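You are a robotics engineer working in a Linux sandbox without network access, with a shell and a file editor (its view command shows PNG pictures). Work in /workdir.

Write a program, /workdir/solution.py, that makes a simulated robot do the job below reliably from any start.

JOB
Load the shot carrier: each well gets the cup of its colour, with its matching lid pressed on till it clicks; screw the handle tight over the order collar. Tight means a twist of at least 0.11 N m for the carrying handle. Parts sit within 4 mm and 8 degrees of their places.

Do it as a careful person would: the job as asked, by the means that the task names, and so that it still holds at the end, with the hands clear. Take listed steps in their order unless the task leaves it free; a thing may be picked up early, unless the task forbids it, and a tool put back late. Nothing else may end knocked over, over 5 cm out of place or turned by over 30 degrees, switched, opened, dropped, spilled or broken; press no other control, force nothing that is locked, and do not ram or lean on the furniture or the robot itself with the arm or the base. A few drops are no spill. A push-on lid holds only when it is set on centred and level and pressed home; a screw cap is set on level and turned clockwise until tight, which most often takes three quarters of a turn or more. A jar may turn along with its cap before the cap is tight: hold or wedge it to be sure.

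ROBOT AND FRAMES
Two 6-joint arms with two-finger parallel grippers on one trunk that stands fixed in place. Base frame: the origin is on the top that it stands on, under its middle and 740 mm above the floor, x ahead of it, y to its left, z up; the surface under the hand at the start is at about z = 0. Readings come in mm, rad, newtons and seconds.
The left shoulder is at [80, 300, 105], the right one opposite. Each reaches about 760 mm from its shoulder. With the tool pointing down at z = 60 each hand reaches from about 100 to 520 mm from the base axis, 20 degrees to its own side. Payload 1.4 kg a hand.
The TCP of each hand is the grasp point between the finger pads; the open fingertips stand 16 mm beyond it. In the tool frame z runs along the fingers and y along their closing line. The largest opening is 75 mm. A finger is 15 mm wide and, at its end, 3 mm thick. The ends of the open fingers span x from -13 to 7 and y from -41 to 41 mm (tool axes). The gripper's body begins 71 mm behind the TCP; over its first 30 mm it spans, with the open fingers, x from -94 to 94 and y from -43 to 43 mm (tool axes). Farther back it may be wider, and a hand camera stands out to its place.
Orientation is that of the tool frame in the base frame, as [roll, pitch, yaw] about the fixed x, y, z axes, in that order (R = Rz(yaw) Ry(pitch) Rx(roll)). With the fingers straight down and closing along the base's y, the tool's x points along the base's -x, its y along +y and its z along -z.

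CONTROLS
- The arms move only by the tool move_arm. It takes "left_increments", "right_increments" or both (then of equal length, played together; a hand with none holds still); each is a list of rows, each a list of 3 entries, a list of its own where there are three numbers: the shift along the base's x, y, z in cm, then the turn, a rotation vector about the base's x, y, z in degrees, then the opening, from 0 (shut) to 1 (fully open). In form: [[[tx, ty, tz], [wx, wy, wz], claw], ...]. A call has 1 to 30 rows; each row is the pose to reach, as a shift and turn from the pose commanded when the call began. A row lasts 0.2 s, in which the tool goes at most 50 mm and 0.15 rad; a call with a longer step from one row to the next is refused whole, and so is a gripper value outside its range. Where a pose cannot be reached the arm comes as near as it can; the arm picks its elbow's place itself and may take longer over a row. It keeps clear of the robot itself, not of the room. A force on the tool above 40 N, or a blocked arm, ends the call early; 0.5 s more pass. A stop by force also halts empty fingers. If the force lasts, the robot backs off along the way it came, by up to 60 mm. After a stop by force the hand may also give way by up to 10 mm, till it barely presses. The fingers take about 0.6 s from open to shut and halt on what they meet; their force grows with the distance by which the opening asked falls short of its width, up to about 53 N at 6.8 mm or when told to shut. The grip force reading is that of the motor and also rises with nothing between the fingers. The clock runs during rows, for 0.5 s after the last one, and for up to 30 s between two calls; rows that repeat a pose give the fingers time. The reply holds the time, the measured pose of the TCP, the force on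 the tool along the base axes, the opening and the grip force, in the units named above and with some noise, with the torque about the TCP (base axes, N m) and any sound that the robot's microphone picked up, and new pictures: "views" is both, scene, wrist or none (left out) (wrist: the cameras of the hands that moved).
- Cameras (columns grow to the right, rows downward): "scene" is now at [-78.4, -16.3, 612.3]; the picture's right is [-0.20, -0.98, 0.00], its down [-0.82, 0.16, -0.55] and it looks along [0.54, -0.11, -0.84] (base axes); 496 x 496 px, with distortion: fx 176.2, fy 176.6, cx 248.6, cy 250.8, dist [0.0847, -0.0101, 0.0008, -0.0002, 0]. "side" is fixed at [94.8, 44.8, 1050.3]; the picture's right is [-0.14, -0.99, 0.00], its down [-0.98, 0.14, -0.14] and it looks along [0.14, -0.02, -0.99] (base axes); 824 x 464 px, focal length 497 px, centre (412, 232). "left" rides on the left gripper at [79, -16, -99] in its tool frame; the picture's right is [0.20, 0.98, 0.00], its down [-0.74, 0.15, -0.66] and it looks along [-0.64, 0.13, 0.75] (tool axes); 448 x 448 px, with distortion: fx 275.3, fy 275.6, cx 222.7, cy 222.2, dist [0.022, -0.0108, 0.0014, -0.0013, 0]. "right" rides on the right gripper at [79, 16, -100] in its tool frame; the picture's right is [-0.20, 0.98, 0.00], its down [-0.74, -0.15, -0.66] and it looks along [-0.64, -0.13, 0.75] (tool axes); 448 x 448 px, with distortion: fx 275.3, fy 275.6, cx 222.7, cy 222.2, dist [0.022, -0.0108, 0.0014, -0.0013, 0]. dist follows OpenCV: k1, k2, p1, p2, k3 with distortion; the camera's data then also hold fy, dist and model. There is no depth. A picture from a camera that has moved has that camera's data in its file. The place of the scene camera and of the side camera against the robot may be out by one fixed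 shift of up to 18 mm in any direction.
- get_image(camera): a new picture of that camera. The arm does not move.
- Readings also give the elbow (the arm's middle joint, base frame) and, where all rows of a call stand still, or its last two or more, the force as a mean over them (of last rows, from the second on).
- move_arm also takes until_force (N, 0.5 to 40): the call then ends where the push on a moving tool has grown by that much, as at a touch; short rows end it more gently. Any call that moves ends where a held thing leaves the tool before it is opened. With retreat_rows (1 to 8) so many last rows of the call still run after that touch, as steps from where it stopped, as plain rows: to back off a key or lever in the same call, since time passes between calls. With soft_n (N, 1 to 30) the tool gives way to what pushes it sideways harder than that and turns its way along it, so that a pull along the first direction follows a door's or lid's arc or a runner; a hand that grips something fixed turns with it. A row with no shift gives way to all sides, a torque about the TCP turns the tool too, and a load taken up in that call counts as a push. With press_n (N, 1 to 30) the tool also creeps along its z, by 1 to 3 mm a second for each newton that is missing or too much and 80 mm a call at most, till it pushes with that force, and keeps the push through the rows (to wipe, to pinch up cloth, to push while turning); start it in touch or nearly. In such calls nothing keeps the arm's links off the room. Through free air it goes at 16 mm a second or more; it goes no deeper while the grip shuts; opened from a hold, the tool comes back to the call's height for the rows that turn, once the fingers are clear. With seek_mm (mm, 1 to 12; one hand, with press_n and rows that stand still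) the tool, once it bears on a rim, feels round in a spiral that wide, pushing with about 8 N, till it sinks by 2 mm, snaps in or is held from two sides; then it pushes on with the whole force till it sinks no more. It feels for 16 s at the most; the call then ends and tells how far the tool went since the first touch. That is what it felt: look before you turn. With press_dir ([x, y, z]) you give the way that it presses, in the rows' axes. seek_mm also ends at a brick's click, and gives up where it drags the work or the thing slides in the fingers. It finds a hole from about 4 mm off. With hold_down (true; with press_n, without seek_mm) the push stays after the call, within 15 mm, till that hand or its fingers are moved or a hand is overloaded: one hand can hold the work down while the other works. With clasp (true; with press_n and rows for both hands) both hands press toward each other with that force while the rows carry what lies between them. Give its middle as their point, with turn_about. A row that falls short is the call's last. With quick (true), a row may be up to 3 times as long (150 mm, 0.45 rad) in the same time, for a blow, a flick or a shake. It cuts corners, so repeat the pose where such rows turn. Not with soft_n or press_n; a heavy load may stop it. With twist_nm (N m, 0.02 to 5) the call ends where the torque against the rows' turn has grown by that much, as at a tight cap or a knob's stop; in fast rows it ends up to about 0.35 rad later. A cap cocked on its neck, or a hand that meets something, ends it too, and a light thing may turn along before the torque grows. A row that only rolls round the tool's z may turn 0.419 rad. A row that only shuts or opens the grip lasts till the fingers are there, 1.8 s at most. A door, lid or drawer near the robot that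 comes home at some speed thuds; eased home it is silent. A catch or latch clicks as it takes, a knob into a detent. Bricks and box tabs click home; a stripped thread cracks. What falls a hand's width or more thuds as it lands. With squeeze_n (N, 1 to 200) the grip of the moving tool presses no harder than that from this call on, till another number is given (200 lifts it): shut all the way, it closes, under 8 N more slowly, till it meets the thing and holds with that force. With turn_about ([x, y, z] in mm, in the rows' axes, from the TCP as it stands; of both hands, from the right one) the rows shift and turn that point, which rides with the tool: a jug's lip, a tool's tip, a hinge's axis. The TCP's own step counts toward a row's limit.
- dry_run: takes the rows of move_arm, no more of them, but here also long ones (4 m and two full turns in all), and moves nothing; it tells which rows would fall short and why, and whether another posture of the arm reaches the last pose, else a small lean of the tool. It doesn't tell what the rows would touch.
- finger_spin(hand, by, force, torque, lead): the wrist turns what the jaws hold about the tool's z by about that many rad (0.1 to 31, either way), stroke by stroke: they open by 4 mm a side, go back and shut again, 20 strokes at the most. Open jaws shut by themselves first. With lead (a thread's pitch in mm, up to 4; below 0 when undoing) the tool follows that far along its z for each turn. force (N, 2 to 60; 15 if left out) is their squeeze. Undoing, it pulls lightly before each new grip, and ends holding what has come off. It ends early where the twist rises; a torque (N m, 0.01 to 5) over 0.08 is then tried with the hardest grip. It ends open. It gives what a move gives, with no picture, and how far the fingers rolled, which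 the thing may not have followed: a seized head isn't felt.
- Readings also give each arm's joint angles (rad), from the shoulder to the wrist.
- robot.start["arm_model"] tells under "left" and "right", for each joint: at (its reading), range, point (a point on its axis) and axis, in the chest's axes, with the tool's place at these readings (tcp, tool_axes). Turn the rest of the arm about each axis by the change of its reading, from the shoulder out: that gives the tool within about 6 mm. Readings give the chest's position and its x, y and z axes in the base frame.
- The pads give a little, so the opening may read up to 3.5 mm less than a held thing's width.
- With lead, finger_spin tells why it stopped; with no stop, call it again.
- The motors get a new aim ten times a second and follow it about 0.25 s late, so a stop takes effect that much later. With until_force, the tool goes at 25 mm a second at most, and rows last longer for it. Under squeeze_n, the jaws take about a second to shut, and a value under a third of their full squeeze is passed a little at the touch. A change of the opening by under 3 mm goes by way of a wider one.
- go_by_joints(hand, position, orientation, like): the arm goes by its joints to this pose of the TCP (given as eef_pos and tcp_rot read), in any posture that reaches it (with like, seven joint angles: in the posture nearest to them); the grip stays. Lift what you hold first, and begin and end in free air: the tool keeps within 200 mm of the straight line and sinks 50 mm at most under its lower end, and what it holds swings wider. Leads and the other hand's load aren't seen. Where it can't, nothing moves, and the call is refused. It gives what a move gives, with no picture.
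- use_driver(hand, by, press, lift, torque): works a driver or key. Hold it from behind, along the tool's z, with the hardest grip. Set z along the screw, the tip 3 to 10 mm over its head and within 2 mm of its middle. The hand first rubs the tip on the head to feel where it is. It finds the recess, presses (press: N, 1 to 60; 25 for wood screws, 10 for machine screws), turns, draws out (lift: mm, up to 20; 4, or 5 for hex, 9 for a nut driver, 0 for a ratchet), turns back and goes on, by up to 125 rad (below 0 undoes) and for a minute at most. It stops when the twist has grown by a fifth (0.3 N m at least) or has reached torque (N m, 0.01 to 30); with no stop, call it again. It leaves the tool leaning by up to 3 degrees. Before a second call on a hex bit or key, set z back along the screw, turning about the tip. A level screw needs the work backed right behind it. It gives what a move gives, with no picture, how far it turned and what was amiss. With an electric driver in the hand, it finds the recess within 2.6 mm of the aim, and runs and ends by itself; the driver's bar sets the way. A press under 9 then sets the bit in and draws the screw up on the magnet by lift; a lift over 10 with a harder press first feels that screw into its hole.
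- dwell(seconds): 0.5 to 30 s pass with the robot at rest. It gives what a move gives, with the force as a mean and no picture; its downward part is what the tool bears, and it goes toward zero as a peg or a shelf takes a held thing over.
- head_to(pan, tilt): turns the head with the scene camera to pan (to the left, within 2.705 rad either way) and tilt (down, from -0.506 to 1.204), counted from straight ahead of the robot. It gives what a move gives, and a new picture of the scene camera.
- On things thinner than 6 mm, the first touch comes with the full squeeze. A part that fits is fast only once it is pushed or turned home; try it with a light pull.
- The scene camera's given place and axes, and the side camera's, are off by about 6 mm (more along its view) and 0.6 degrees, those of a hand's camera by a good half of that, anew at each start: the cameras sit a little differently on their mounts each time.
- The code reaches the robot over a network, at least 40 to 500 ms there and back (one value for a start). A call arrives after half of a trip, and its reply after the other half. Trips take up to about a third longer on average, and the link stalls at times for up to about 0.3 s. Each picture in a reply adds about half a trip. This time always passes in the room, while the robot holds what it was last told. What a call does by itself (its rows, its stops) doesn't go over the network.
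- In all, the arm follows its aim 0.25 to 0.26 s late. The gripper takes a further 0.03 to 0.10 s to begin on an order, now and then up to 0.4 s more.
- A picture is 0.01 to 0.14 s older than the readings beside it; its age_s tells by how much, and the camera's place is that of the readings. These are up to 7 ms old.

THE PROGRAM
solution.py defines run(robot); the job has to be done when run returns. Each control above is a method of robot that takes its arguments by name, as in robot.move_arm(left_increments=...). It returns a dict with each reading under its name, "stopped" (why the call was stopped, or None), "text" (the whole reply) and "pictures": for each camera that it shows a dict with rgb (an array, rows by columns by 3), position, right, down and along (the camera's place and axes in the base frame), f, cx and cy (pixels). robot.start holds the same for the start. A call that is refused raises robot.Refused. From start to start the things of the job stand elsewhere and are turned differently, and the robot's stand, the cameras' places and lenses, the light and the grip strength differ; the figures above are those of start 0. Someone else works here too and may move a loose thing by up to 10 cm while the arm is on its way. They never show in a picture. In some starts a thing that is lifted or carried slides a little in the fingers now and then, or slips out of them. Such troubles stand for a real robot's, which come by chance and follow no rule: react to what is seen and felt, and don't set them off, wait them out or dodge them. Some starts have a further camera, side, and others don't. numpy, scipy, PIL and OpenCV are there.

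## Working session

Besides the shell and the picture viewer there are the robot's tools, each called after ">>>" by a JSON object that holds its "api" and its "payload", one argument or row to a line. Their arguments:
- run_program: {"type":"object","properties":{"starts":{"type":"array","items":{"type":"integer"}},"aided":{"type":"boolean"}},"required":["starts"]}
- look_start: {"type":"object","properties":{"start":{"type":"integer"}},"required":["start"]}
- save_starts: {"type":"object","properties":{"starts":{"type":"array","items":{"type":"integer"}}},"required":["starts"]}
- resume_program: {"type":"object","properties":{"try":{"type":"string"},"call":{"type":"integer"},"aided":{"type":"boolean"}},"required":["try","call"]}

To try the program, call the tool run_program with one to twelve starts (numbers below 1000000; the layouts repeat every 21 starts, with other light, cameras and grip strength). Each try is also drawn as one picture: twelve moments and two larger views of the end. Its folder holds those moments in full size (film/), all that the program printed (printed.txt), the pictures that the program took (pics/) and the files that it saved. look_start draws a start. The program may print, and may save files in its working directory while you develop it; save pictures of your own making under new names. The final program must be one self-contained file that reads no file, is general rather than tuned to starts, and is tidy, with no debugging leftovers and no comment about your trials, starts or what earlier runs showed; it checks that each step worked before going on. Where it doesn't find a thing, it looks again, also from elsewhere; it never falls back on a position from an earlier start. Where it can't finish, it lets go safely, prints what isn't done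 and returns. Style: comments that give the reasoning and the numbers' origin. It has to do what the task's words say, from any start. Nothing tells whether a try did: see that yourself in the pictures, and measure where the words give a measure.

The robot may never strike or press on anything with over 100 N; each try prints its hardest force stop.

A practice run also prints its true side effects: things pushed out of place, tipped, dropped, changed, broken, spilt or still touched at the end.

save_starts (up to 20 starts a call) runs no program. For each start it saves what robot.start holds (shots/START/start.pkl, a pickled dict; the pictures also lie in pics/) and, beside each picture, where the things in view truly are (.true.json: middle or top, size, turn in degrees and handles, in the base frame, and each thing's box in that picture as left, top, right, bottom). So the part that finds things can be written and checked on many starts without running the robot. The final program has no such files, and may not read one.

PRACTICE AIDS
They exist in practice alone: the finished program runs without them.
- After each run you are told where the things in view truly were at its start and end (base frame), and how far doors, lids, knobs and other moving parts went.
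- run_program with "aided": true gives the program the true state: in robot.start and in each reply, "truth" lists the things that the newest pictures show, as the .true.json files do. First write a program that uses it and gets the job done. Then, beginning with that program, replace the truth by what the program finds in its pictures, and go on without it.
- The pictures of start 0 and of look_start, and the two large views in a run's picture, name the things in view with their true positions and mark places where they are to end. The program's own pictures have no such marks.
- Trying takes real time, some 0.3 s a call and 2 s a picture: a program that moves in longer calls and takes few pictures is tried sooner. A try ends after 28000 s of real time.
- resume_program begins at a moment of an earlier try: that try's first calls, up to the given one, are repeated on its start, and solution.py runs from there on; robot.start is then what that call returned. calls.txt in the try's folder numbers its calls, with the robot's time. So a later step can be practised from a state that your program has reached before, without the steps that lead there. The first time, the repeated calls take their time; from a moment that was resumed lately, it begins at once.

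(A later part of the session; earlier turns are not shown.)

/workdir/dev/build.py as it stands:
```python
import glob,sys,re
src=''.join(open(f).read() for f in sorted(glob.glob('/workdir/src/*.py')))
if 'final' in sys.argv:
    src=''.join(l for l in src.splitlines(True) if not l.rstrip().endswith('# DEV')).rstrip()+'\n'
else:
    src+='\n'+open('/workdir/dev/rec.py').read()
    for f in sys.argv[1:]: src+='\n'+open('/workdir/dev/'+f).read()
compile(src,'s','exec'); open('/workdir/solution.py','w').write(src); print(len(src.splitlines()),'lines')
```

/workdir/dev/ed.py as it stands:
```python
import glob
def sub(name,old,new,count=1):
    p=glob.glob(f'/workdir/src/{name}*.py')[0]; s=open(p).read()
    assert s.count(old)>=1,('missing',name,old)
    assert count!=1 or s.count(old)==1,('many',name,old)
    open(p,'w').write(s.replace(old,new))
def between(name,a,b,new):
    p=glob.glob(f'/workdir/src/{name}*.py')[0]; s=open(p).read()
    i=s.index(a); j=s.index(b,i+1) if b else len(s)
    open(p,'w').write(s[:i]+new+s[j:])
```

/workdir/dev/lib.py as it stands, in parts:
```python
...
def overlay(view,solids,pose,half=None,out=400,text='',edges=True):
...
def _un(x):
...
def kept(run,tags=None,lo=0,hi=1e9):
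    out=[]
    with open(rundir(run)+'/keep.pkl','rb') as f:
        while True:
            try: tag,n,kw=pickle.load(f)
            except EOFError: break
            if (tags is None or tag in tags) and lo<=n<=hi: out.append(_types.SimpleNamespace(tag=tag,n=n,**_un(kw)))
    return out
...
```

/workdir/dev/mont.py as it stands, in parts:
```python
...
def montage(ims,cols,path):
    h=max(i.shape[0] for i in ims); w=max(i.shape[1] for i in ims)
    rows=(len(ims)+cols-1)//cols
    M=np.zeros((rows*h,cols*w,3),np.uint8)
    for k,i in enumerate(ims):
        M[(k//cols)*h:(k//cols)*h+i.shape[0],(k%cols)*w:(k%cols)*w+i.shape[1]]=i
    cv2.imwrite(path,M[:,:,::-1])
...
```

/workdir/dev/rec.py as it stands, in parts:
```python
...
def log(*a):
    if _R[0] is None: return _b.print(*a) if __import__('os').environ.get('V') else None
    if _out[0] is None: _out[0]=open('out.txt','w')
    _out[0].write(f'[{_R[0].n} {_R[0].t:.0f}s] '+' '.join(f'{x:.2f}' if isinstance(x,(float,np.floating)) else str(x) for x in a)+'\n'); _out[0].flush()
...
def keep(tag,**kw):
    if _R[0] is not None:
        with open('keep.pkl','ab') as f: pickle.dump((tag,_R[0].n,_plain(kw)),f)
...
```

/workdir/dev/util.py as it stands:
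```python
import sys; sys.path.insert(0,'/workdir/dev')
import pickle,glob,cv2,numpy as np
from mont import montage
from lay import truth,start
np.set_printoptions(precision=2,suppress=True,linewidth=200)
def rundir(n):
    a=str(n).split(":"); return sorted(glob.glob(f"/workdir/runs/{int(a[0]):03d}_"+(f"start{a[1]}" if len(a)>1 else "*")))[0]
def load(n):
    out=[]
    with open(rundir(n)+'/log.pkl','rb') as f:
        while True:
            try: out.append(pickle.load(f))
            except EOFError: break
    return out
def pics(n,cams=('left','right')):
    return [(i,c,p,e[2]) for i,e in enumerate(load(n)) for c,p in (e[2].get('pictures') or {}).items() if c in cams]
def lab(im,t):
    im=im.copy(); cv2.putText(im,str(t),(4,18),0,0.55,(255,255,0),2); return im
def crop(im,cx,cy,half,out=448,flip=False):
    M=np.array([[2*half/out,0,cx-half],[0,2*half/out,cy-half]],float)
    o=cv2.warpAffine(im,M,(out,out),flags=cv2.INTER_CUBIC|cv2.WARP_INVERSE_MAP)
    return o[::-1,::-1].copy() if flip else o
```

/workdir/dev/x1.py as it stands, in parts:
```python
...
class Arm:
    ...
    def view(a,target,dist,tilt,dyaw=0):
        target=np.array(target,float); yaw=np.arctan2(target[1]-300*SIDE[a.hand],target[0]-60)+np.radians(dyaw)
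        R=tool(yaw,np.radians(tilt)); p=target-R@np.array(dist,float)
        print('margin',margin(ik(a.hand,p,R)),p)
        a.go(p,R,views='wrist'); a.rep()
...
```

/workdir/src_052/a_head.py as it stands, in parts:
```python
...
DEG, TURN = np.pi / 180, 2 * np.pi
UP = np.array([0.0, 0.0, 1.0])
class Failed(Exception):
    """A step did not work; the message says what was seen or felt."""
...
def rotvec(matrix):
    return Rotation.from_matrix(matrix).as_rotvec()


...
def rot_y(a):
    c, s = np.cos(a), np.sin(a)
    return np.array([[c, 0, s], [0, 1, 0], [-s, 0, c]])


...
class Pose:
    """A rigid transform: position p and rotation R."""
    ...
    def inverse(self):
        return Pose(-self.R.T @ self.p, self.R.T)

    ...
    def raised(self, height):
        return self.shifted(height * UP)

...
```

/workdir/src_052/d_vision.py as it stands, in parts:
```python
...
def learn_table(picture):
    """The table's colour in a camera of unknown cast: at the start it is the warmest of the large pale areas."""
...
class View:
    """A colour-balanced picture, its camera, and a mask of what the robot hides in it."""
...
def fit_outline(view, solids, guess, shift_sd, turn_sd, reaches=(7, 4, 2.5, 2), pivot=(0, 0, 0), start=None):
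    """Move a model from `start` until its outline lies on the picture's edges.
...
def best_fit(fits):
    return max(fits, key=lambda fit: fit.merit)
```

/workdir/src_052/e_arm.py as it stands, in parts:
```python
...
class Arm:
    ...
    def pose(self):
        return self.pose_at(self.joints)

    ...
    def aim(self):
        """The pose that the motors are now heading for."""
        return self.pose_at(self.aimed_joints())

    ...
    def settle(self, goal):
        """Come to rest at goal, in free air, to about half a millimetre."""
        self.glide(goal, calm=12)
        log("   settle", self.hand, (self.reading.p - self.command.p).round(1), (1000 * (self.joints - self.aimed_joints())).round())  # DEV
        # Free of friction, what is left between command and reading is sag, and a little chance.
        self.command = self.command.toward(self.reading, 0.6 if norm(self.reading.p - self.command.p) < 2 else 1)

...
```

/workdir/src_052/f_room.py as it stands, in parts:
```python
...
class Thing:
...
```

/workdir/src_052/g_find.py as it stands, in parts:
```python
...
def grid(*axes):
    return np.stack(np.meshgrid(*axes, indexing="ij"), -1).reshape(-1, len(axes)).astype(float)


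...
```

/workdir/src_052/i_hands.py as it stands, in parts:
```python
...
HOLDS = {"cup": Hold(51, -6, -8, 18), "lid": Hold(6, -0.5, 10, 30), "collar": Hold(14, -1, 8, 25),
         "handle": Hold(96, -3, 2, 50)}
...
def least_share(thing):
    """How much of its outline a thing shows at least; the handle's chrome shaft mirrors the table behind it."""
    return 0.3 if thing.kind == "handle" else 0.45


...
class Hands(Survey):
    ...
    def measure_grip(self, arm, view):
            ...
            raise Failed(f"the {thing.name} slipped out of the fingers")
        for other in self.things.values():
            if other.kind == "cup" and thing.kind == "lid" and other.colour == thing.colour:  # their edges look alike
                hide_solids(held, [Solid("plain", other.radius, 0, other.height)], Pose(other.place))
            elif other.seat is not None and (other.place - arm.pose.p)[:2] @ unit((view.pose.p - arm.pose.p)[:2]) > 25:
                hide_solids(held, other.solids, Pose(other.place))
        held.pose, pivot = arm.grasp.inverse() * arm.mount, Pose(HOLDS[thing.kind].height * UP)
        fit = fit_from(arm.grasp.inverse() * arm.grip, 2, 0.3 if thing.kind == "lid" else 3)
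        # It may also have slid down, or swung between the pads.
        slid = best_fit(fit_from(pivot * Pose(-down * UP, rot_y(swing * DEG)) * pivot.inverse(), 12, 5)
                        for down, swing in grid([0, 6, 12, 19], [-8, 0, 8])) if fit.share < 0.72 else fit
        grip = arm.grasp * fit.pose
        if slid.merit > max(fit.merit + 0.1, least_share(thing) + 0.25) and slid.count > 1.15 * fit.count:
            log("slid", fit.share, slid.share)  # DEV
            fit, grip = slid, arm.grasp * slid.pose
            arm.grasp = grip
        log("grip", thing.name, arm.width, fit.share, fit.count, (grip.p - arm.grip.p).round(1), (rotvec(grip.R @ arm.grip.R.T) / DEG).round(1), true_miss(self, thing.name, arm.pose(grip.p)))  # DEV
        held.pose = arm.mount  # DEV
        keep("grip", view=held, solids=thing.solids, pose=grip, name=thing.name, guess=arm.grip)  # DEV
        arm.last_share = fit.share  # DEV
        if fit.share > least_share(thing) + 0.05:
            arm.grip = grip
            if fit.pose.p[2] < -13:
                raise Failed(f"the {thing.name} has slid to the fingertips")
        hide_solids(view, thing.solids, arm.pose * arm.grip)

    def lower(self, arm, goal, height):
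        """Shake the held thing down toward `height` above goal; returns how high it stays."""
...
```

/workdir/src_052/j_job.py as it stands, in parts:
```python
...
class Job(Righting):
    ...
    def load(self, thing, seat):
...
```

```bash
cd /workdir/dev; sed -n 1,220p ../src/d_vision.py; cat ../runs/052_start3029/pics/150_right.json | head -c 600
```

```text
# ---------------------------------------------------------------------------- pictures

TABLE_RGB = np.float32([180, 145, 115])  # every picture is balanced so that the table has this colour


def ramp(value, low, high):
    return np.clip((value - low) / (high - low), 0, 1)


def likeness(rgb, stuff):
    """How much balanced colours look like a stuff, from 0 to 1."""
    r, g, b = (rgb[..., k] + 8 for k in range(3))
    warm, mellow = np.log(r / g), np.log(g / b)  # both about 0.22 on the table, 0.3 in its shadows
    if stuff == "red":
        return ramp(warm - 0.5 * np.abs(mellow), 0.25, 0.6)
    if stuff == "green":
        return ramp(-warm, 0.0, 0.4) * ramp(mellow, -0.05, 0.15)
    if stuff == "yellow":
        return ramp(mellow - warm, 0.12, 0.55) * ramp(warm, -0.2, -0.05)
    if stuff == "blue":
        return ramp(-mellow, 0.12, 0.45)
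    if stuff == "white":
        return ramp(warm + mellow, 0.36, 0.18) * ramp(b, 100, 150)
    if stuff == "table":
        return ramp(np.hypot(warm - 0.24, mellow - 0.26), 0.22, 0.12) * ramp(g, 45, 70)
    if stuff == "paper":
        return ramp(b, 110, 170) * ramp(warm, 0.19, 0.12)
    # Black plastic turns grey under a lamp, but never as warm as the table's shadows.
    return ramp(np.maximum(r, g) + 130 * np.clip(np.abs(warm + mellow), 0, 0.4), 170, 110)


def sample(image, pixels):
    pixels = np.asarray(pixels, np.float32)
    return cv2.remap(image, pixels[..., 0], pixels[..., 1], cv2.INTER_LINEAR, borderMode=cv2.BORDER_REPLICATE)


def frame_mask(image):
    return np.pad(np.zeros(np.subtract(image.shape[:2], 6), np.float32), 3, constant_values=1)


def tint(rgb):
    """How far red outweighs green, and green blue.  The wall's and the paper's are 0.2 or more from the table's."""
    return np.log((rgb[..., :2] + 1) / (rgb[..., 1:] + 1))


def unclipped(rgb, table):
    """Where the table is too bright for the camera, fill the clipped channels up to its tint."""
    rgb = np.array(rgb, np.float32)
    for k in (1, 0):
        filled = np.minimum(rgb[..., k + 1] / table[k + 1], 1.2) * table[k]
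        rgb[..., k] = np.maximum(rgb[..., k], filled * (rgb[..., :k + 1] > 250).all(-1))
    return rgb


def table_colour(rgb, guess):
    """The table's colour in a picture, from the pixels that are about like the guess."""
    pixels = rgb[::3, ::3].reshape(-1, 3)
    pixels = pixels[(norm(tint(pixels) - tint(guess)) < 0.13) & (pixels[:, 1] > 0.45 * guess[1])]
    return np.float32(np.percentile(pixels, 65, axis=0) if len(pixels) > 500 else guess)


def learn_table(picture):
    """The table's colour in a camera of unknown cast: at the start it is the warmest of the large pale areas."""
    dazzled = (np.asarray(picture["rgb"])[..., 0] > 250).mean() > 0.2
    rgb = unclipped(picture["rgb"], TABLE_RGB * (3 if dazzled else 1))
    pixels = cv2.blur(rgb, (4, 4))[::4, ::4].reshape(-1, 3)
    pale = pixels[(pixels[:, 1] > 45) & (np.abs(tint(pixels) - tint(TABLE_RGB)) < 0.25).all(1)]
    colour = pale[np.argsort(-tint(pale).sum(1))[:len(pale) // 4]].mean(0)
    for _ in range(4):
        colour = table_colour(rgb, colour)
    return colour


class View:
    """A colour-balanced picture, its camera, and a mask of what the robot hides in it."""

    def __init__(self, picture, table):
        rgb = unclipped(picture["rgb"], table)
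        self.rgb = rgb * TABLE_RGB / table_colour(rgb, table)
        axes = np.column_stack([picture["right"], picture["down"], picture["along"]])
        self.pose = Pose(picture["position"], Rotation.from_matrix(axes).as_matrix())
        self.focal = np.array([picture["f"], picture.get("fy", picture["f"])])
        self.middle = np.array([picture["cx"], picture["cy"]]) - 0.5
        self.lens = np.array(picture.get("dist", np.zeros(5)), float)
        self.hidden = frame_mask(rgb)
        self.maps = {}

    def unmasked(self):
        view = copy.copy(self)
        view.hidden = frame_mask(self.rgb)
        return view

    def like(self, stuff):
        if stuff not in self.maps:
            self.maps[stuff] = likeness(self.rgb, stuff).astype(np.float32)
        return self.maps[stuff]

    def distort(self, x, y):
        k1, k2, p1, p2, k3 = self.lens
        r = x * x + y * y
        gain = 1 + r * (k1 + r * (k2 + r * k3))
        return x * gain + 2 * p1 * x * y + p2 * (r + 2 * x * x), y * gain + p1 * (r + 2 * y * y) + 2 * p2 * x * y

    def project(self, points):
        local = (np.asarray(points, float) - self.pose.p) @ self.pose.R
        # Clipped outside the picture, where the lens polynomial would fold back into it.
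        flat = np.clip(local[..., :2] / np.maximum(local[..., 2:], 1e-3), -1.7, 1.7)
        return np.stack(self.distort(flat[..., 0], flat[..., 1]), -1) * self.focal + self.middle

    def rays(self, pixels):
        seen = (np.asarray(pixels, float) - self.middle) / self.focal
        flat = seen.copy()
        for _ in range(6):
            flat += seen - np.stack(self.distort(flat[..., 0], flat[..., 1]), -1)
        return unit(np.concatenate([flat, np.ones_like(flat[..., :1])], -1)) @ self.pose.R.T

    def on_level(self, pixels, z):
        rays = self.rays(pixels)
        return self.pose.p + rays * ((z - self.pose.p[2]) / np.minimum(rays[..., 2], -1e-3))[..., None]

    def hide(self, points):
        """Mask the convex body with these corners, and three pixels round it."""
        ahead = (np.asarray(points) - self.pose.p) @ self.pose.R[:, 2] > 1
        if ahead.any():
            hull = cv2.convexHull(self.project(points)[ahead].round().astype(np.int32))
            cv2.fillConvexPoly(self.hidden, hull, 1.0)
            cv2.polylines(self.hidden, [hull], True, 1.0, 6)


# ---------------------------------------------------------------------------- outline fitting

# Share and count of the outline's points that lie on an edge; merit is that share, less for an unlikely pose.
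Fit = namedtuple("Fit", "pose share count merit")


def radius_at(solid, height):
    return solid.radius - solid.taper * (solid.top - height)


def first_hit(solids, eye, rays):
    """For each ray the stuff that it meets first ("" for none)."""
    nearest, stuff = np.full(len(rays), np.inf), np.full(len(rays), "", "U8")
    rise = np.where(np.abs(rays[:, 2]) < 1e-9, 1e-9, rays[:, 2])
    for s in solids:
        offset = eye[:2] - [s.x, s.y]
        radius = radius_at(s, eye[2])
        flat = np.maximum(rays[:, 0] ** 2 + rays[:, 1] ** 2 - (s.taper * rise) ** 2, 1e-9)
        closest = (radius * s.taper * rise - rays[:, :2] @ offset) / flat
        miss = offset @ offset / flat - closest ** 2
        outer, inner = (np.sqrt(np.maximum(r * r / flat - miss, 0)) for r in (radius, s.bore))
        ends = np.sort([(s.bottom - eye[2]) / rise, (s.top - eye[2]) / rise], axis=0)
        enter, leave = np.maximum(ends[0], closest - outer), np.minimum(ends[1], closest + outer)
        enter = np.where(np.abs(enter - closest) < inner, closest + inner, enter)
        hit = (enter < leave) & (enter > 0) & (enter < nearest)
        nearest[hit], stuff[hit] = enter[hit], s.stuff
    return stuff


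def outline(view, solids, pose):
    """The visible borders between stuffs: model points, their pixels, outward normals and stuffs."""
    eye = pose.inverse()(view.pose.p)
    points, tangents, stuffs = [], [], []
    for s in solids:
        if s.stuff in ("plain", "murky"):
            continue
        lines = [circle(r, z, int(20 + 1.6 * r)) for z in ([s.top, s.bottom] if s.top - s.bottom > 0.1 else [s.top])
                 for r in (radius_at(s, z), s.bore) if r]
        along = [unit(np.cross(UP, line)) for line in lines]
        dx, dy = eye[:2] - [s.x, s.y]
        if np.hypot(dx, dy) > radius_at(s, eye[2]):
            heights = np.arange(s.bottom + 2, s.top - 1, 2.5)[:, None]
            for side in (-1, 1):
                angle = np.arctan2(dy, dx) + side * np.arccos(radius_at(s, eye[2]) / np.hypot(dx, dy))
                lines.append(radius_at(s, heights) * heading(angle) + heights * UP)
                along.append(np.ones_like(heights) * (UP + s.taper * heading(angle)))
        points.append(np.vstack(lines) + [s.x, s.y, 0])
        tangents += along
        stuffs += [s.stuff] * len(points[-1])
    points, stuffs = np.vstack(points), np.array(stuffs)
    pixels = view.project(pose(points))
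    normals = unit((view.project(pose(points + 0.2 * np.vstack(tangents))) - pixels)[:, ::-1] * [-1, 1])
    far_a, a, b, far_b = (first_hit(solids, eye, view.rays(pixels + step * normals) @ pose.R)
                          for step in (-2.2, -0.4, 0.4, 2.2))
    keep = (a != b) & (a == far_a) & (b == far_b) & ((a == stuffs) | (b == stuffs)) & (a != "murky") & (b != "murky")
    keep &= ~np.isin(stuffs, COLOURS) | ((a != "clear") & (b != "clear"))  # a drink's colour goes on down its cup
    keep &= sample(view.hidden, pixels[None])[0] < 0.01
    normals[b == stuffs] *= -1
    return points[keep], pixels[keep], normals[keep], stuffs[keep]


def find_edges(view, pixels, normals, stuffs, reach):
    """Search up to `reach` pixels along each normal for the place where its stuff ends."""
    def across(centres, steps):
        return sample(view.rgb, centres[:, None] + steps[:, None] * normals[:, None])

    steps = np.arange(-reach - 1.5, reach + 1.6, 0.5)
    colours = across(pixels, steps)
    inner = (colours[:, :-6] + colours[:, 1:-5]) / 2
    outer = (colours[:, 6:] + colours[:, 5:-1]) / 2
    contrast = np.log((inner + 15) / (outer + 15))
    drop = np.minimum(norm(contrast) + 3 * norm(contrast - contrast.mean(-1, keepdims=True)), 2.5)
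    for stuff in set(stuffs) - {"shiny", "pale", "clear"}:
        rows = stuffs == stuff
        fall = likeness(inner[rows], stuff) - likeness(outer[rows], stuff)
        if stuff in ("white", "black"):
            fall += contrast[rows][..., 2] if stuff == "white" else -contrast[rows][..., 0]
        drop[rows] *= ramp(fall, 0, 0.4)
    steps = steps[3:-3]
    best = (drop * (1 - 0.5 * (steps / reach) ** 2)).argmax(1)
    edges = pixels + steps[best, None] * normals
    # The edge lies where the colour is half way; in linear light, or bright things would look too large.
    for _ in range(2):
        light = across(edges, np.arange(-2.5, 2.6, 0.5)) ** 2
        light -= 0.6 * light.mean(-1, keepdims=True)
        inner, outer = light[:, :2].mean(1, keepdims=True), light[:, -2:].mean(1, keepdims=True)
        inside = ((light[:, 2:-2] - outer) * (inner - outer)).sum(-1) / (((inner - outer) ** 2).sum(-1) + 1)
        edges += np.clip((inside.sum(1) - 3.5) / 2, -0.7, 0.7)[:, None] * normals
    return edges, drop[np.arange(len(best)), best] > 0.2


{"position": [218.3, 67.3, 147.1], "right": [-0.8087, 0.5841, 0.0687], "down": [0.3338, 0.3596, 0.8713], "along": [0.4842, 0.7277, -0.4859], "f": 275.3, "cx": 222.7, "cy": 222.2, "fy": 275.6, "dist": [0.022, -0.0108, 0.0014, -0.0013, 0], "model": "radial", "age_s": 0.04}
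```

```bash
cd /workdir/dev; cat > t89.py <<'E'
from lib import *
import json
def pic(d,n,c):
    p=json.load(open(f'{d}/pics/{n:03d}_{c}.json')); p['rgb']=cv2.imread(f'{d}/pics/{n:03d}_{c}.png')[:,:,::-1]; return p
d='/workdir/runs/052_start3029'
table=learn_table(pic(d,0,'right'))
k=kept('53',['grip'],120,120)[0]
grasp,mount=k.guess,k.view.pose
thing=Thing('cup','red',[0,0,0]); pivot=Pose(51*UP)
ims=[]
for n in (150,153,156,158,162):
    held=View(pic(d,n,'right'),table); held.pose=grasp.inverse()*mount
    def fit_from(start, slide_sd, swing_sd):
        return fit_outline(held, thing.solids, Pose(), (2, 0.5, slide_sd), np.array([1, swing_sd, 1]) * DEG, pivot=pivot.p, start=start)
    def desc(f): return f"s{f.share:.2f} n{f.count} m{f.merit:.2f} {(f.pose(pivot.p)-pivot.p).round(1)} {(rotvec(f.pose.R)/DEG).round(1)}"
    f=fit_from(Pose(),2,3); print(n,desc(f))
    fs=[fit_from(pivot * Pose(-down * UP, rot_y(swing * DEG)) * pivot.inverse(), 12, 5) for down, swing in grid([0, 6, 12, 19], [-8, 0, 8])]
    for g in sorted(fs,key=lambda f:-f.merit)[:3]: print('    ',desc(g))
    ims+=[overlay(held,thing.solids,f.pose,110,320,n),overlay(held,thing.solids,best_fit(fs).pose,110,320,'slid')]
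montage(ims,4,'/workdir/out/m.png')
E
python3 t89.py
```

```text
150 s0.26 n57 m0.23 [ 1.6  0.6 -0.6] [ 0.2  2.4 -0. ]
     s0.92 n197 m0.49 [ -0.9  -0.3 -19.9] [ 6.3  0.3 -0. ]
     s0.91 n196 m0.48 [ -0.9  -0.3 -19.9] [ 6.3  0.3 -0. ]
     s0.68 n148 m0.40 [  1.    0.1 -20.5] [ 4.9  1.7 -0.1]
153 s0.29 n64 m0.25 [ 2.2  0.2 -2.6] [-0.3  3.2  0. ]
     s0.70 n149 m0.44 [  2.2  -0.1 -21.6] [ 4.6  0.5 -0. ]
     s0.52 n114 m0.39 [ -0.4  -1.  -19.3] [ 2.6 -2.6  0.1]
     s0.38 n84 m0.36 [ 0.4  0.1 -3.9] [ 1.   2.5 -0. ]
156 s0.31 n69 m0.28 [-0.7  0.2  0.3] [ 1.5  0.6 -0. ]
     s0.46 n103 m0.40 [  2.6   0.1 -21.3] [ 1.4 -0.6  0. ]
     s0.44 n98 m0.36 [ -1.4  -0.2 -13.8] [-0.5 12.5  0.1]
     s0.37 n81 m0.34 [ -0.5   0.1 -12.6] [ 0.9 -2.1  0. ]
158 s0.28 n62 m0.27 [-0.4  0.2 -0.2] [ 0.8  0.5 -0. ]
     s0.48 n105 m0.40 [  2.6   0.1 -21.4] [ 1.5 -0.5  0. ]
     s0.42 n93 m0.33 [ -1.   -0.5 -14. ] [-0.9 11.8  0.1]
     s0.34 n75 m0.29 [-2.7 -0.4 -5.4] [ 0.6 -7.4  0. ]
162 s0.30 n68 m0.28 [ 2.   0.3 -1.2] [-0.6 -0.3 -0. ]
     s0.41 n90 m0.37 [-2.3 -0.4 -5.3] [ 0.8 -5.9  0. ]
     s0.44 n98 m0.36 [ -1.1  -0.3 -13.9] [ 0.3 11.9 -0. ]
     s0.47 n102 m0.35 [  2.1   0.1 -20.6] [ 2.9 -0.5  0. ]
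```

View /workdir/out/m.png

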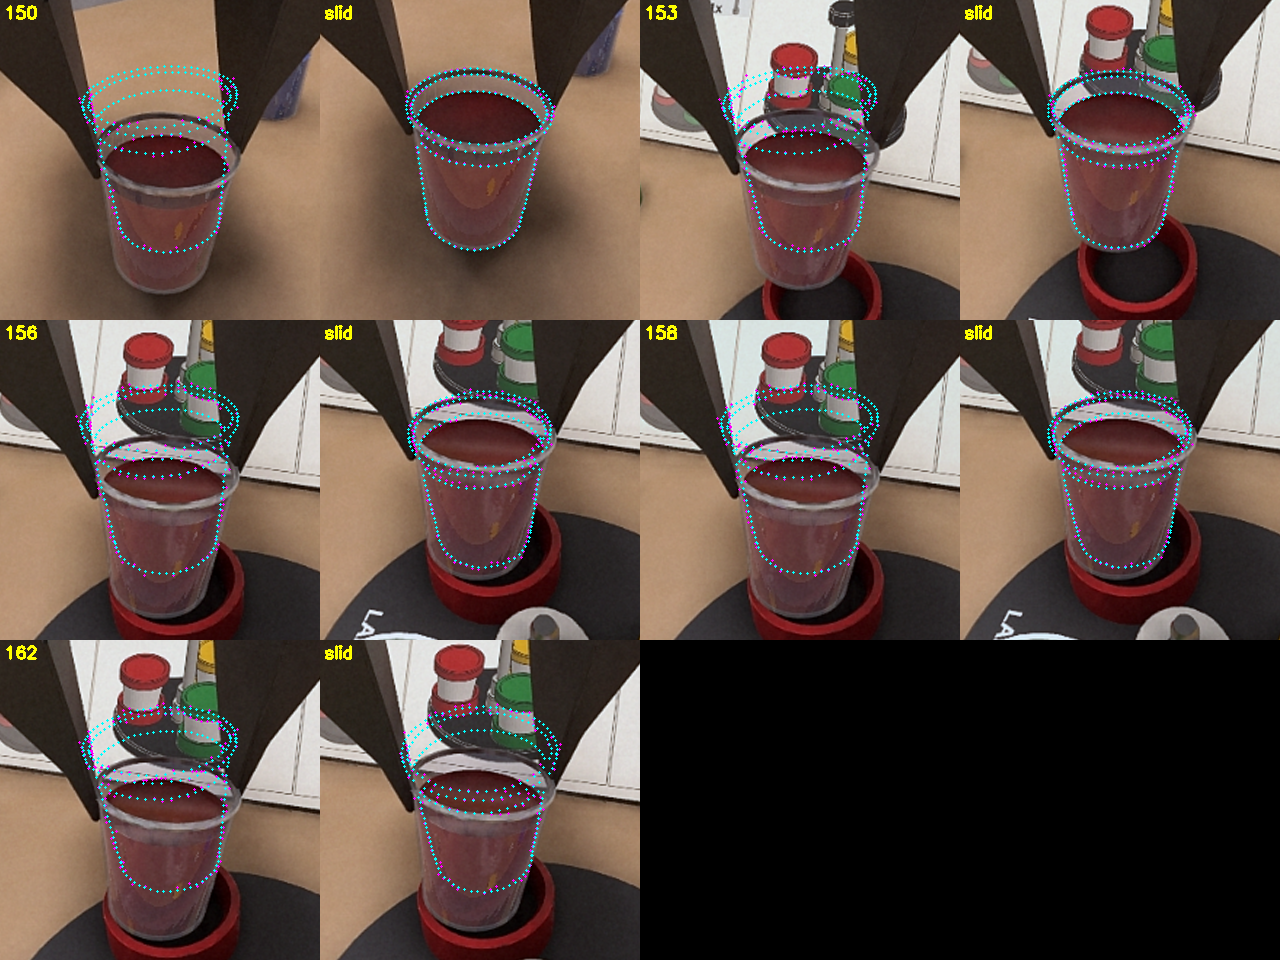

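```bash
cd /workdir/dev; ls -la ../out/cache_*; grep -l "slid" t*.py; grep -l "cache_" t*.py | head; cat > t90.py <<'E'
from lib import *
import multiprocessing as mp, lib
def recs(f):
    with open(f,'rb') as fh:
        while True:
            try: yield pickle.load(fh)
            except Exception: return
def one(f):
    out=[]; grasp=None; last=None
    for tag,n,kw in recs(f):
        if tag=='locate': grasp=None
        if tag!='grip': continue
        k=lib._un(kw); w=k['name'].split(); thing=Thing(w[-1],w[0] if len(w)>1 else None,[0,0,0])
        first=grasp is None
        if first: grasp=k['guess']
        held=k['view']; held.pose=grasp.inverse()*held.pose; pivot=Pose(HOLDS[thing.kind].height*UP)
        def fit_from(start, slide_sd, swing_sd, roll_sd=1):
            return fit_outline(held, thing.solids, Pose(), (2, 0.5, slide_sd), np.array([roll_sd, swing_sd, 1]) * DEG, pivot=pivot.p, start=start)
        def d(f): return (f.share,f.count,f.merit,*(f.pose(pivot.p)-pivot.p),*(rotvec(f.pose.R)[:2]/DEG))
        fit=fit_from(grasp.inverse()*k['guess'],2,0.3 if thing.kind=='lid' else 3)
        row=dict(run=f.split('/')[-2],n=n,kind=thing.kind,name=thing.name,first=first,fit=d(fit))
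        if fit.share<0.72:
            for r in (1,4): row[r]=d(best_fit(fit_from(pivot * Pose(-down * UP, rot_y(swing * DEG)) * pivot.inverse(), 12, 5, r) for down, swing in grid([0, 6, 12, 19], [-8, 0, 8])))
        out.append(row)
    return out
if __name__=='__main__':
    fs=[f for f in sorted(glob.glob('/workdir/runs/*/keep.pkl')) if int(f.split('/')[-2][:3])>=27]
    with mp.Pool(2) as P: R=[x for r in P.imap(one,fs) for x in r]
    pickle.dump(R,open('/workdir/out/t90.pkl','wb')); print(len(R))
E
time python3 t90.py
```

```text
-rw-r--r-- 1 agent agent  81209533 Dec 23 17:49 ../out/cache_collar.pkl
-rw-r--r-- 1 agent agent 236838241 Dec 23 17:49 ../out/cache_cup.pkl
-rw-r--r-- 1 agent agent  94037531 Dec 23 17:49 ../out/cache_handle.pkl
-rw-r--r-- 1 agent agent 249527745 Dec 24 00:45 ../out/cache_hseek.pkl
-rw-r--r-- 1 agent agent 219538293 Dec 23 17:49 ../out/cache_lid.pkl
t89.py
t87.py
t88.py
2994
real	1m14.903s
user	2m22.495s
sys	0m2.771s
```

```bash
cd /workdir/dev; python3 - <<'E'
import pickle,numpy as np
np.set_printoptions(precision=2,suppress=True,linewidth=200)
R=pickle.load(open('../out/t90.pkl','rb'))
for kind in ('cup','lid','collar','handle'):
    for first in (True,False):
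        s=np.array([r['fit'][0] for r in R if r['kind']==kind and r['first']==first]); print(kind,first,len(s),np.percentile(s,[0,0.5,1,2,5,50]))
f=lambda x:' '.join(f'{v:.2f}' if i in(0,2) else f'{v:.0f}' for i,v in enumerate(x))
for r in R:
    least=0.3 if r['kind']=='handle' else 0.45
    acc=[k for k in (1,4) if k in r and r[k][2]>max(r['fit'][2]+0.1,least+0.25) and r[k][1]>1.15*r['fit'][1]]
    if acc or r['fit'][0]<least+0.05: print(r['run'][:3],r['run'][9:],r['n'],r['name'],'F' if r['first'] else '',acc,'|',f(r['fit']),'|',f(r[4]))
E
```

```text
cup True 269 [0.39 0.42 0.48 0.53 0.62 0.78]
cup False 788 [0.12 0.32 0.43 0.55 0.73 0.82]
lid True 247 [0.75 0.79 0.81 0.84 0.87 0.92]
lid False 828 [0.61 0.64 0.67 0.72 0.78 0.9 ]
collar True 81 [0.66 0.67 0.68 0.71 0.74 0.84]
collar False 310 [0.73 0.74 0.75 0.75 0.76 0.86]
handle True 120 [0.38 0.46 0.52 0.6  0.65 0.77]
handle False 351 [0.61 0.61 0.62 0.64 0.67 0.77]
027 105 101 yellow cup  [] | 0.45 90 0.12 1 0 -0 1 17 | 0.76 207 0.69 -4 -0 1 1 8
027 105 107 yellow cup  [] | 0.24 60 0.17 -0 0 5 1 1 | 0.30 73 0.26 -3 -0 1 1 4
027 105 109 yellow cup  [] | 0.32 82 0.20 -0 1 0 -1 9 | 0.32 88 0.28 -2 -0 1 1 9
027 105 113 yellow cup  [] | 0.38 64 -0.19 4 1 -0 -1 21 | 0.22 44 0.19 -2 -1 -6 1 2
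027 105 115 yellow cup  [] | 0.38 63 -0.13 4 0 0 -1 20 | 0.21 48 0.18 -2 -1 -5 1 4
027 105 117 yellow cup  [] | 0.32 58 -0.22 4 1 -0 -1 21 | 0.18 43 0.13 -3 -0 -6 1 6
027 105 119 yellow cup  [] | 0.26 47 -0.16 5 0 -0 0 18 | 0.22 44 0.16 -3 -1 -12 1 -1
027 105 121 yellow cup  [] | 0.29 47 -0.47 6 1 -1 -1 24 | 0.21 41 0.17 -3 -1 -6 1 1
027 105 123 yellow cup  [] | 0.12 28 0.09 1 0 2 1 4 | 0.25 56 0.17 -4 -0 -5 1 -10
027 106 141 green cup  [1, 4] | 0.58 135 0.54 2 1 -0 0 4 | 0.77 170 0.73 2 1 -1 -0 -0
027 106 143 green cup  [1, 4] | 0.64 156 0.58 -0 1 -0 -1 3 | 0.81 180 0.78 0 1 -1 -0 0
027 109 251 handle F [1, 4] | 0.38 73 0.34 -2 -0 -3 0 -2 | 0.73 137 0.70 -1 -0 -21 0 -2
027 109 279 handle  [1, 4] | 0.61 117 0.53 2 -0 -1 -1 -7 | 0.73 135 0.69 -4 0 1 0 -2
027 109 281 handle  [1, 4] | 0.64 123 0.57 2 -1 -0 -1 -6 | 0.74 143 0.71 -3 0 1 -0 -2
027 109 283 handle  [1, 4] | 0.61 118 0.54 2 -1 -1 -1 -7 | 0.75 139 0.71 -4 0 1 -0 -2
027 111 157 red cup F [1, 4] | 0.40 85 0.29 -0 1 -0 3 -5 | 0.81 175 0.78 -0 1 -9 2 -1
027 112 94 green cup F [1, 4] | 0.60 135 0.54 2 1 -2 -0 2 | 0.79 174 0.77 -0 1 -2 -0 -1
028 109 147 green cup F [1, 4] | 0.60 131 0.52 2 -1 -0 1 0 | 0.74 164 0.71 0 -1 -1 0 -2
028 109 149 green cup  [1, 4] | 0.60 134 0.46 -1 -2 0 1 -1 | 0.81 180 0.76 -4 -1 -0 -0 -4
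028 109 151 green cup  [1, 4] | 0.64 143 0.54 -2 -1 1 1 -1 | 0.83 185 0.78 -4 -1 -0 -0 -4
028 109 153 green cup  [1, 4] | 0.64 142 0.53 -2 -1 1 1 -1 | 0.84 186 0.78 -3 -1 -0 -0 -4
028 109 155 green cup  [1, 4] | 0.68 151 0.58 -2 -1 1 0 -0 | 0.82 183 0.77 -4 -1 -0 -0 -4
028 119 225 green lid  [1, 4] | 0.63 33 0.61 1 -0 1 1 -0 | 0.78 39 0.77 0 -0 0 0 -3
028 120 121 red cup F [1, 4] | 0.71 151 0.64 1 -1 -3 1 3 | 0.92 198 0.91 -1 -0 -3 -0 0
028 124 291 handle F [1, 4] | 0.51 99 0.48 -2 -0 2 0 -3 | 0.71 134 0.69 -1 -0 -12 0 -1
029 128 131 yellow cup F [1, 4] | 0.66 145 0.60 0 1 -1 0 0 | 0.76 169 0.72 -1 1 -0 0 0
029 130 258 green lid  [1, 4] | 0.65 34 0.63 0 -0 -1 -1 0 | 0.90 43 0.89 0 -0 -0 -0 -3
029 148 210 yellow cup F [] | 0.47 105 0.37 4 -1 0 0 -1 | 0.48 105 0.38 2 -1 -1 -1 -9
029 169 115 red cup F [1, 4] | 0.59 132 0.50 2 -1 -2 1 3 | 0.75 167 0.73 1 -1 -3 -1 -0
029 56 190 yellow lid  [1, 4] | 0.71 36 0.67 -0 -1 1 1 -0 | 0.81 42 0.79 -1 -1 0 1 -3
033 190 346 yellow lid  [4] | 0.72 38 0.68 -1 -0 -1 2 0 | 0.83 44 0.82 -1 -0 0 2 3
034 143 107 yellow cup F [] | 0.48 108 0.13 9 1 -6 -1 3 | 0.77 163 0.67 1 1 -9 1 -12
034 143 110 yellow cup  [] | 0.44 98 0.19 8 0 -6 -0 3 | 0.69 151 0.62 0 1 -9 1 -11
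034 143 112 yellow cup  [] | 0.45 101 0.17 8 1 -6 0 4 | 0.68 148 0.58 2 1 -8 1 -9
034 143 114 yellow cup  [] | 0.45 98 0.09 9 1 -5 1 6 | 0.70 152 0.61 2 1 -8 1 -9
034 144 114 red cup  [] | 0.43 94 0.30 3 1 -1 1 5 | 0.50 104 0.45 1 1 2 -0 -8
034 144 116 red cup  [] | 0.47 101 0.38 1 1 1 1 6 | 0.47 103 0.44 -0 0 2 -1 7
034 211 152 green cup  [1, 4] | 0.66 144 0.57 2 -1 -4 1 3 | 0.85 183 0.84 -0 -0 -4 1 0
034 232 130 green cup F [1, 4] | 0.60 138 0.56 2 1 -2 0 2 | 0.80 165 0.77 2 1 -2 0 -1
045 2002 118 yellow cup F [1, 4] | 0.39 86 0.31 -1 -1 -3 -2 1 | 0.90 196 0.88 0 0 -9 -4 -1
045 2009 213 green lid  [4] | 0.63 32 0.59 1 -1 -1 1 0 | 0.81 42 0.75 2 -1 -1 3 2
051 3002 475 handle F [1, 4] | 0.63 119 0.55 -4 -0 -4 -1 -2 | 0.76 141 0.75 -1 -0 -7 -0 -1
```

```bash
cd /workdir/dev; python3 - <<'E'
import pickle,numpy as np
R=pickle.load(open('../out/t90.pkl','rb'))
f=lambda x:' '.join(f'{v:.2f}' if i in(0,2) else f'{v:.0f}' for i,v in enumerate(x))
for r in R:
    if 1 not in r: continue
    least=0.3 if r['kind']=='handle' else 0.45
    old=r[1][2]>max(r['fit'][2]+0.1,least+0.25) and r[1][1]>1.15*r['fit'][1]
    s=r[4 if r['kind']=='cup' else 1]
    new=s[2]>r['fit'][2]+0.1 and s[0]>least+0.27 and s[1]>1.15*r['fit'][1]
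    if old!=new: print(r['run'][:3],r['run'][9:],r['n'],r['name'],'F' if r['first'] else '',old,new,'|',f(r['fit']),'|',f(s))
E
./o 34:143 "settle|screw|carrier" | awk '/plan yellow cup/{p=1} p' | head -22 | cut -c1-130
```

```text
027 105 101 yellow cup  False True | 0.45 90 0.12 1 0 -0 1 17 | 0.76 207 0.69 -4 -0 1 1 8
034 143 107 yellow cup F False True | 0.48 108 0.13 9 1 -6 -1 3 | 0.77 163 0.67 1 1 -9 1 -12
045 2009 213 green lid  False True | 0.63 32 0.59 1 -1 -1 1 0 | 0.75 39 0.69 1 -1 -0 2 2
[97 273s] plan yellow cup 13.78 left 20.00 3.02 74.00 -73.05
[100 284s] locate yellow cup 0.81 175 [-1.2 1.8 1.9] [280.1 318.1 1.9] T[11 1 -2] t0
[102 289s] locate yellow cup 0.81 176 [0.2 -0.1 0.3] [280.4 318. 2.2] T[11 1 -2] t0
[104 294s] locate yellow cup 0.77 171 [-0.1 -0.2 0.4] [280.2 317.8 2.7] T[11 1 -3] t0
[104 294s] grasp miss [-0.23 -0.43 0.8 ]
[105 298s] gripped 46.40 16.20
[107 302s] grip yellow cup 47.00 0.51 114 [-3.3 -0.2 7.6] [1.2 3.4 -0.5] T[10 3 -9] t11
[110 316s] grip yellow cup 47.00 0.47 103 [0.9 0.4 -0.6] [-0.9 -0.5 0.4] T[1 6 -9] t14
[110 316s] line up [1.4 -4.5 -55.7]
[112 322s] grip yellow cup 47.00 0.44 98 [0.6 1.2 -0.3] [-1.3 0.1 0.6] T[-1 3 -9] t15
[112 322s] line up [0.2 -2.1 -18.2]
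[114 328s] grip yellow cup 47.00 0.43 95 [1.3 1.4 -1.2] [-1.5 2.2 0.7] T[-1 3 -9] t15
[114 328s] line up [-0. -0.4 -19. ]
[115 332s] lowered to 7.00 [-0.3 -0.9 6.9] [0.2, -1.2, 0.2] T[-1 6 -2] t15
[116 335s] lowered to -3 [0.9 -0.1 4.6] [1.6, -5.1, 3.4] T[-1 5 -5] t16
[118 341s] let go yellow cup T[1 2 -5] t0
[119 342s] seated? yellow cup 0.85 163 0.37 T[1 1 -1] t0
[119 342s] plan green cup 12.77 right 10.00 51.87 74.00 56.42
[124 366s] locate green cup 0.89 187 [3.8 0.3 -0.6] [354.2 63.3 -0.6] T[1 -2 1] t0
[126 371s] locate green cup 0.91 193 [0.5 -0.2 0.2] [354.8 63.1 -0.4] T[0 -1 0] t0
[128 377s] locate green cup 0.91 195 [0.1 0.3 0.4] [354.8 63.3 -0.1] T[0 -2 0] t0
[128 377s] grasp miss [-0.49 1.71 2.32]
```

```bash
cd /workdir/dev; cat > e.py <<'E'
from ed import *
sub('i_h','''        def fit_from(start, slide_sd, swing_sd):
            return fit_outline(held, thing.solids, Pose(), (2, 0.5, slide_sd), np.array([1, swing_sd, 1]) * DEG,
''','''        def fit_from(start, slide_sd, swing_sd, roll_sd=1):
            return fit_outline(held, thing.solids, Pose(), (2, 0.5, slide_sd), np.array([roll_sd, swing_sd, 1]) * DEG,
''')
sub('i_h','''        # It may also have slid down, or swung between the pads.
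        slid = best_fit(fit_from(pivot * Pose(-down * UP, rot_y(swing * DEG)) * pivot.inverse(), 12, 5)
                        for down, swing in grid([0, 6, 12, 19], [-8, 0, 8])) if fit.share < 0.72 else fit
''','''        # It may also have slid down or swung between the pads; a cup, held by its rim alone, may slide on one side.
        starts = [pivot * Pose(-down * UP, rot_y(swing * DEG)) * pivot.inverse()
                  for down, swing in grid([0, 6, 12, 19], [-8, 0, 8])]
        slid = best_fit(fit_from(start, 12, 5, 4 if thing.kind == "cup" else 1) for start in starts) if fit.share < 0.72 else fit
''')
sub('i_h','least_share(thing) + 0.25) and','least_share(thing) + 0.2) and')
sub('i_h','''has slid to the fingertips")
''','''has slid to the fingertips")
        elif fit.count and fit.share < least_share(thing) - 0.1:
            raise Failed(f"the {thing.name} does not sit in the fingers as it was taken")
''')
E
python3 e.py
cat > x13.py <<'E'
_shut=Job.shut; _n=[0]; _blind=[False]
def shut(job,arm,thing,pose):
    _blind[0]=False
    if thing.kind=='cup' and not getattr(thing,'tested',0):
        thing.tested=1; _n[0]+=1
        g=arm.pose.inverse()*pose; g.p[1]=0
        up=(19,18,10)[(_n[0]-1)%3]
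        arm.settle(arm.aim().raised(up)); _shut(job,arm,thing,pose); arm.grasp=arm.grip=g
        _blind[0]=_n[0]%3==2; log('STAGED slide',up,_blind[0]); return
    _shut(job,arm,thing,pose)
Job.shut=shut
_best=best_fit
def best_fit(fits):
    f=_best(fits)
    if _blind[0]: _blind[0]=False; return f._replace(merit=0)
    return f
E
python3 build.py x13.py
```

```text
2113 lines
```

>>> {"api": "run_program", "payload": {
  "starts": [3029,3026,3031],
  "aided": true
}}

```text
start 3029: the program ran to its end; ended at 1027 s after 464 calls; force stops 0; side effects: none; picture: runs/054_start3029/film.png
truly, at the start (base frame, mm): shot carrier middle [409.0, -107.0, 25.0], turned -175.0 degrees; green shot cup middle [203.0, 260.0, 26.0], turned -137.0 degrees; yellow shot cup middle [372.0, 101.0, 26.0], turned -25.0 degrees; red shot cup middle [279.0, 159.0, 26.0], turned -108.0 degrees; order collar middle [313.0, -285.0, 10.0], turned 11.0 degrees; green shot lid middle [492.0, 99.0, 6.0], turned -19.0 degrees; yellow shot lid middle [268.0, -162.0, 6.0], turned 174.0 degrees; red shot lid middle [475.0, -363.0, 6.0], turned 89.0 degrees; carrying handle middle [299.0, -428.0, 52.0], turned -15.0 degrees; blue shot cup middle [420.0, 230.0, 26.0], turned -90.0 degrees; blue shot lid middle [400.0, -330.0, 6.0], turned -90.0 degrees; leaflet middle [660.0, -72.0, 133.0], turned -92.0 degrees
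truly, at the end (base frame, mm): shot carrier middle [407.0, -104.0, 25.0], turned -179.0 degrees; green shot cup middle [363.0, -78.0, 42.0], turned -134.0 degrees; yellow shot cup middle [407.0, -154.0, 42.0], turned -59.0 degrees; red shot cup middle [449.0, -78.0, 42.0], turned -143.0 degrees; order collar middle [407.0, -104.0, 26.0], turned 2.0 degrees; green shot lid middle [363.0, -78.0, 66.0], turned -49.0 degrees; yellow shot lid middle [407.0, -154.0, 66.0], turned 158.0 degrees; red shot lid middle [449.0, -78.0, 66.0], turned 126.0 degrees; carrying handle middle [407.0, -104.0, 88.0], turned 73.0 degrees; blue shot lid middle [400.0, -330.0, 6.0], turned -90.0 degrees; blue shot cup middle [420.0, 230.0, 26.0], turned -90.0 degrees
Trouble with the green cup: the green cup has slid to the fingertips.
Trouble with the red cup: the red cup does not sit in the fingers as it was taken.
The carrier is loaded: each lid clicked, and the handle took 0.23 N m.

start 3026: the program ran to its end; ended at 1131 s after 519 calls; force stops 0; side effects: none; picture: runs/054_start3026/film.png
truly, at the start (base frame, mm): shot carrier middle [402.0, -62.0, 25.0], turned -76.0 degrees; green shot cup middle [183.0, -126.0, 26.0], turned 92.0 degrees; yellow shot cup middle [398.0, 135.0, 26.0], turned 12.0 degrees; red shot cup middle [336.0, 215.0, 26.0], turned -108.0 degrees; order collar middle [413.0, -248.0, 10.0], turned -150.0 degrees; green shot lid middle [274.0, 133.0, 6.0], turned -95.0 degrees; yellow shot lid middle [226.0, -233.0, 6.0], turned -86.0 degrees; red shot lid middle [254.0, -338.0, 6.0], turned 111.0 degrees; carrying handle middle [143.0, -219.0, 52.0], turned -147.0 degrees; blue shot cup middle [420.0, 230.0, 26.0],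 turned -90.0 degrees; blue shot lid middle [400.0, -330.0, 6.0], turned -90.0 degrees; leaflet middle [630.0, 2.0, 133.0], turned -89.0 degrees
truly, at the end (base frame, mm): shot carrier middle [402.0, -62.0, 25.0], turned -76.0 degrees; green shot cup middle [387.0, -110.0, 42.0], turned 80.0 degrees; yellow shot cup middle [450.0, -50.0, 42.0], turned -3.0 degrees; red shot cup middle [367.0, -26.0, 42.0], turned -139.0 degrees; order collar middle [402.0, -62.0, 26.0], turned -104.0 degrees; green shot lid middle [387.0, -110.0, 66.0], turned -129.0 degrees; yellow shot lid middle [450.0, -50.0, 66.0], turned -4.0 degrees; red shot lid middle [367.0, -26.0, 66.0], turned 124.0 degrees; carrying handle middle [402.0, -62.0, 88.0], turned -108.0 degrees; blue shot lid middle [400.0, -330.0, 6.0], turned -90.0 degrees; blue shot cup middle [420.0, 230.0, 26.0], turned -90.0 degrees
Trouble with the green cup: the green cup is not where it was.
Trouble with the green cup: the green cup has slid to the fingertips.
Trouble with the red cup: the red cup does not sit in the fingers as it was taken.
The carrier is loaded: each lid clicked, and the handle took 0.39 N m.

start 3031: the program ran to its end; ended at 1153 s after 466 calls; force stops 0; side effects: none; picture: runs/054_start3031/film.png
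truly, at the start (base frame, mm): shot carrier middle [251.0, 144.0, 25.0], turned 17.0 degrees; green shot cup middle [164.0, -151.0, 26.0], turned 113.0 degrees; yellow shot cup middle [270.0, -47.0, 26.0], turned -114.0 degrees; red shot cup middle [451.0, 175.0, 26.0], turned 117.0 degrees; order collar middle [348.0, -33.0, 10.0], turned 61.0 degrees; green shot lid middle [460.0, 47.0, 6.0], turned -162.0 degrees; yellow shot lid middle [236.0, -304.0, 6.0], turned -11.0 degrees; red shot lid middle [367.0, -170.0, 6.0], turned -132.0 degrees; carrying handle middle [273.0, -206.0, 52.0], turned -94.0 degrees; blue shot cup middle [420.0, 280.0, 26.0], turned -90.0 degrees; blue shot lid middle [400.0, -280.0, 6.0], turned -90.0 degrees; leaflet middle [658.0, -16.0, 133.0], turned -91.0 degrees
truly, at the end (base frame, mm): shot carrier middle [251.0, 144.0, 25.0], turned 17.0 degrees; green shot cup middle [299.0, 133.0, 42.0], turned -164.0 degrees; yellow shot cup middle [235.0, 192.0, 42.0], turned -66.0 degrees; red shot cup middle [448.0, 214.0, 22.0], turned 169.0 degrees; order collar middle [251.0, 145.0, 26.0], turned 100.0 degrees; green shot lid middle [460.0, 47.0, 6.0], turned -162.0 degrees; yellow shot lid middle [236.0, -304.0, 6.0], turned -11.0 degrees; red shot lid middle [367.0, -170.0, 6.0], turned -132.0 degrees; carrying handle middle [273.0, -206.0, 52.0], turned -94.0 degrees; blue shot cup middle [420.0, 280.0, 26.0], turned -90.0 degrees; blue shot lid middle [400.0, -280.0, 6.0], turned -90.0 degrees
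Trouble with the green cup: the green cup has slid to the fingertips.
Trouble with the yellow cup: the yellow cup does not sit in the fingers as it was taken.
Trouble with the red cup: the left arm did not get there: stopped in row 9 (left hand): the held thing left the tool; the commanded pose is now the measured one.
Trouble with the red cup: the red cup is nowhere to be seen.
Trouble with the red cup: the red cup is nowhere to be seen.
Trouble with the red cup: the red cup is nowhere to be seen.
Trouble with the red cup: the red cup is nowhere to be seen.
Trouble with the red cup: the red cup is nowhere to be seen.
Trouble with the red cup: the red cup is nowhere to be seen.
Stopped: the red cup could not be loaded.  Not loaded: red cup, red lid, green lid, yellow lid, handle.
```

```bash
cd /workdir/dev; cp ../runs/052_start3029/solution.py ../solution.py; ./o 54 "settle|screw|carrier|locate|grasp miss|lid|pressed|line up|snap|handle|collar|gripped|plan" | awk '/==/{p=0;print} /STAGED/{p=1;c=0} /seated/{print;p=0} p&&c++<7' | cut -c1-130
```

```text
== /workdir/runs/054_start3026/out.txt
[150 342s] seated? green cup 0.80 148 0.26 T[-1 -1 0] t0
[201 464s] seated? red cup 0.89 173 0.20 T[1 1 0] t0
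[223 516s] seated? yellow cup 0.80 153 0.25 T[-1 1 0] t0
== /workdir/runs/054_start3029/out.txt
[134 307s] seated? green cup 0.87 170 0.25 T[-1 1 0] t0
[187 459s] seated? red cup 0.82 159 0.06 T[0 0 -1] t0
[208 510s] seated? yellow cup 0.87 167 0.42 T[0 0 0] t0
== /workdir/runs/054_start3031/out.txt
[138 342s] seated? green cup 0.87 165 0.51 T[-1 0 0] t0
[184 461s] seated? yellow cup 0.82 153 0.24 T[-1 0 0] t0
```

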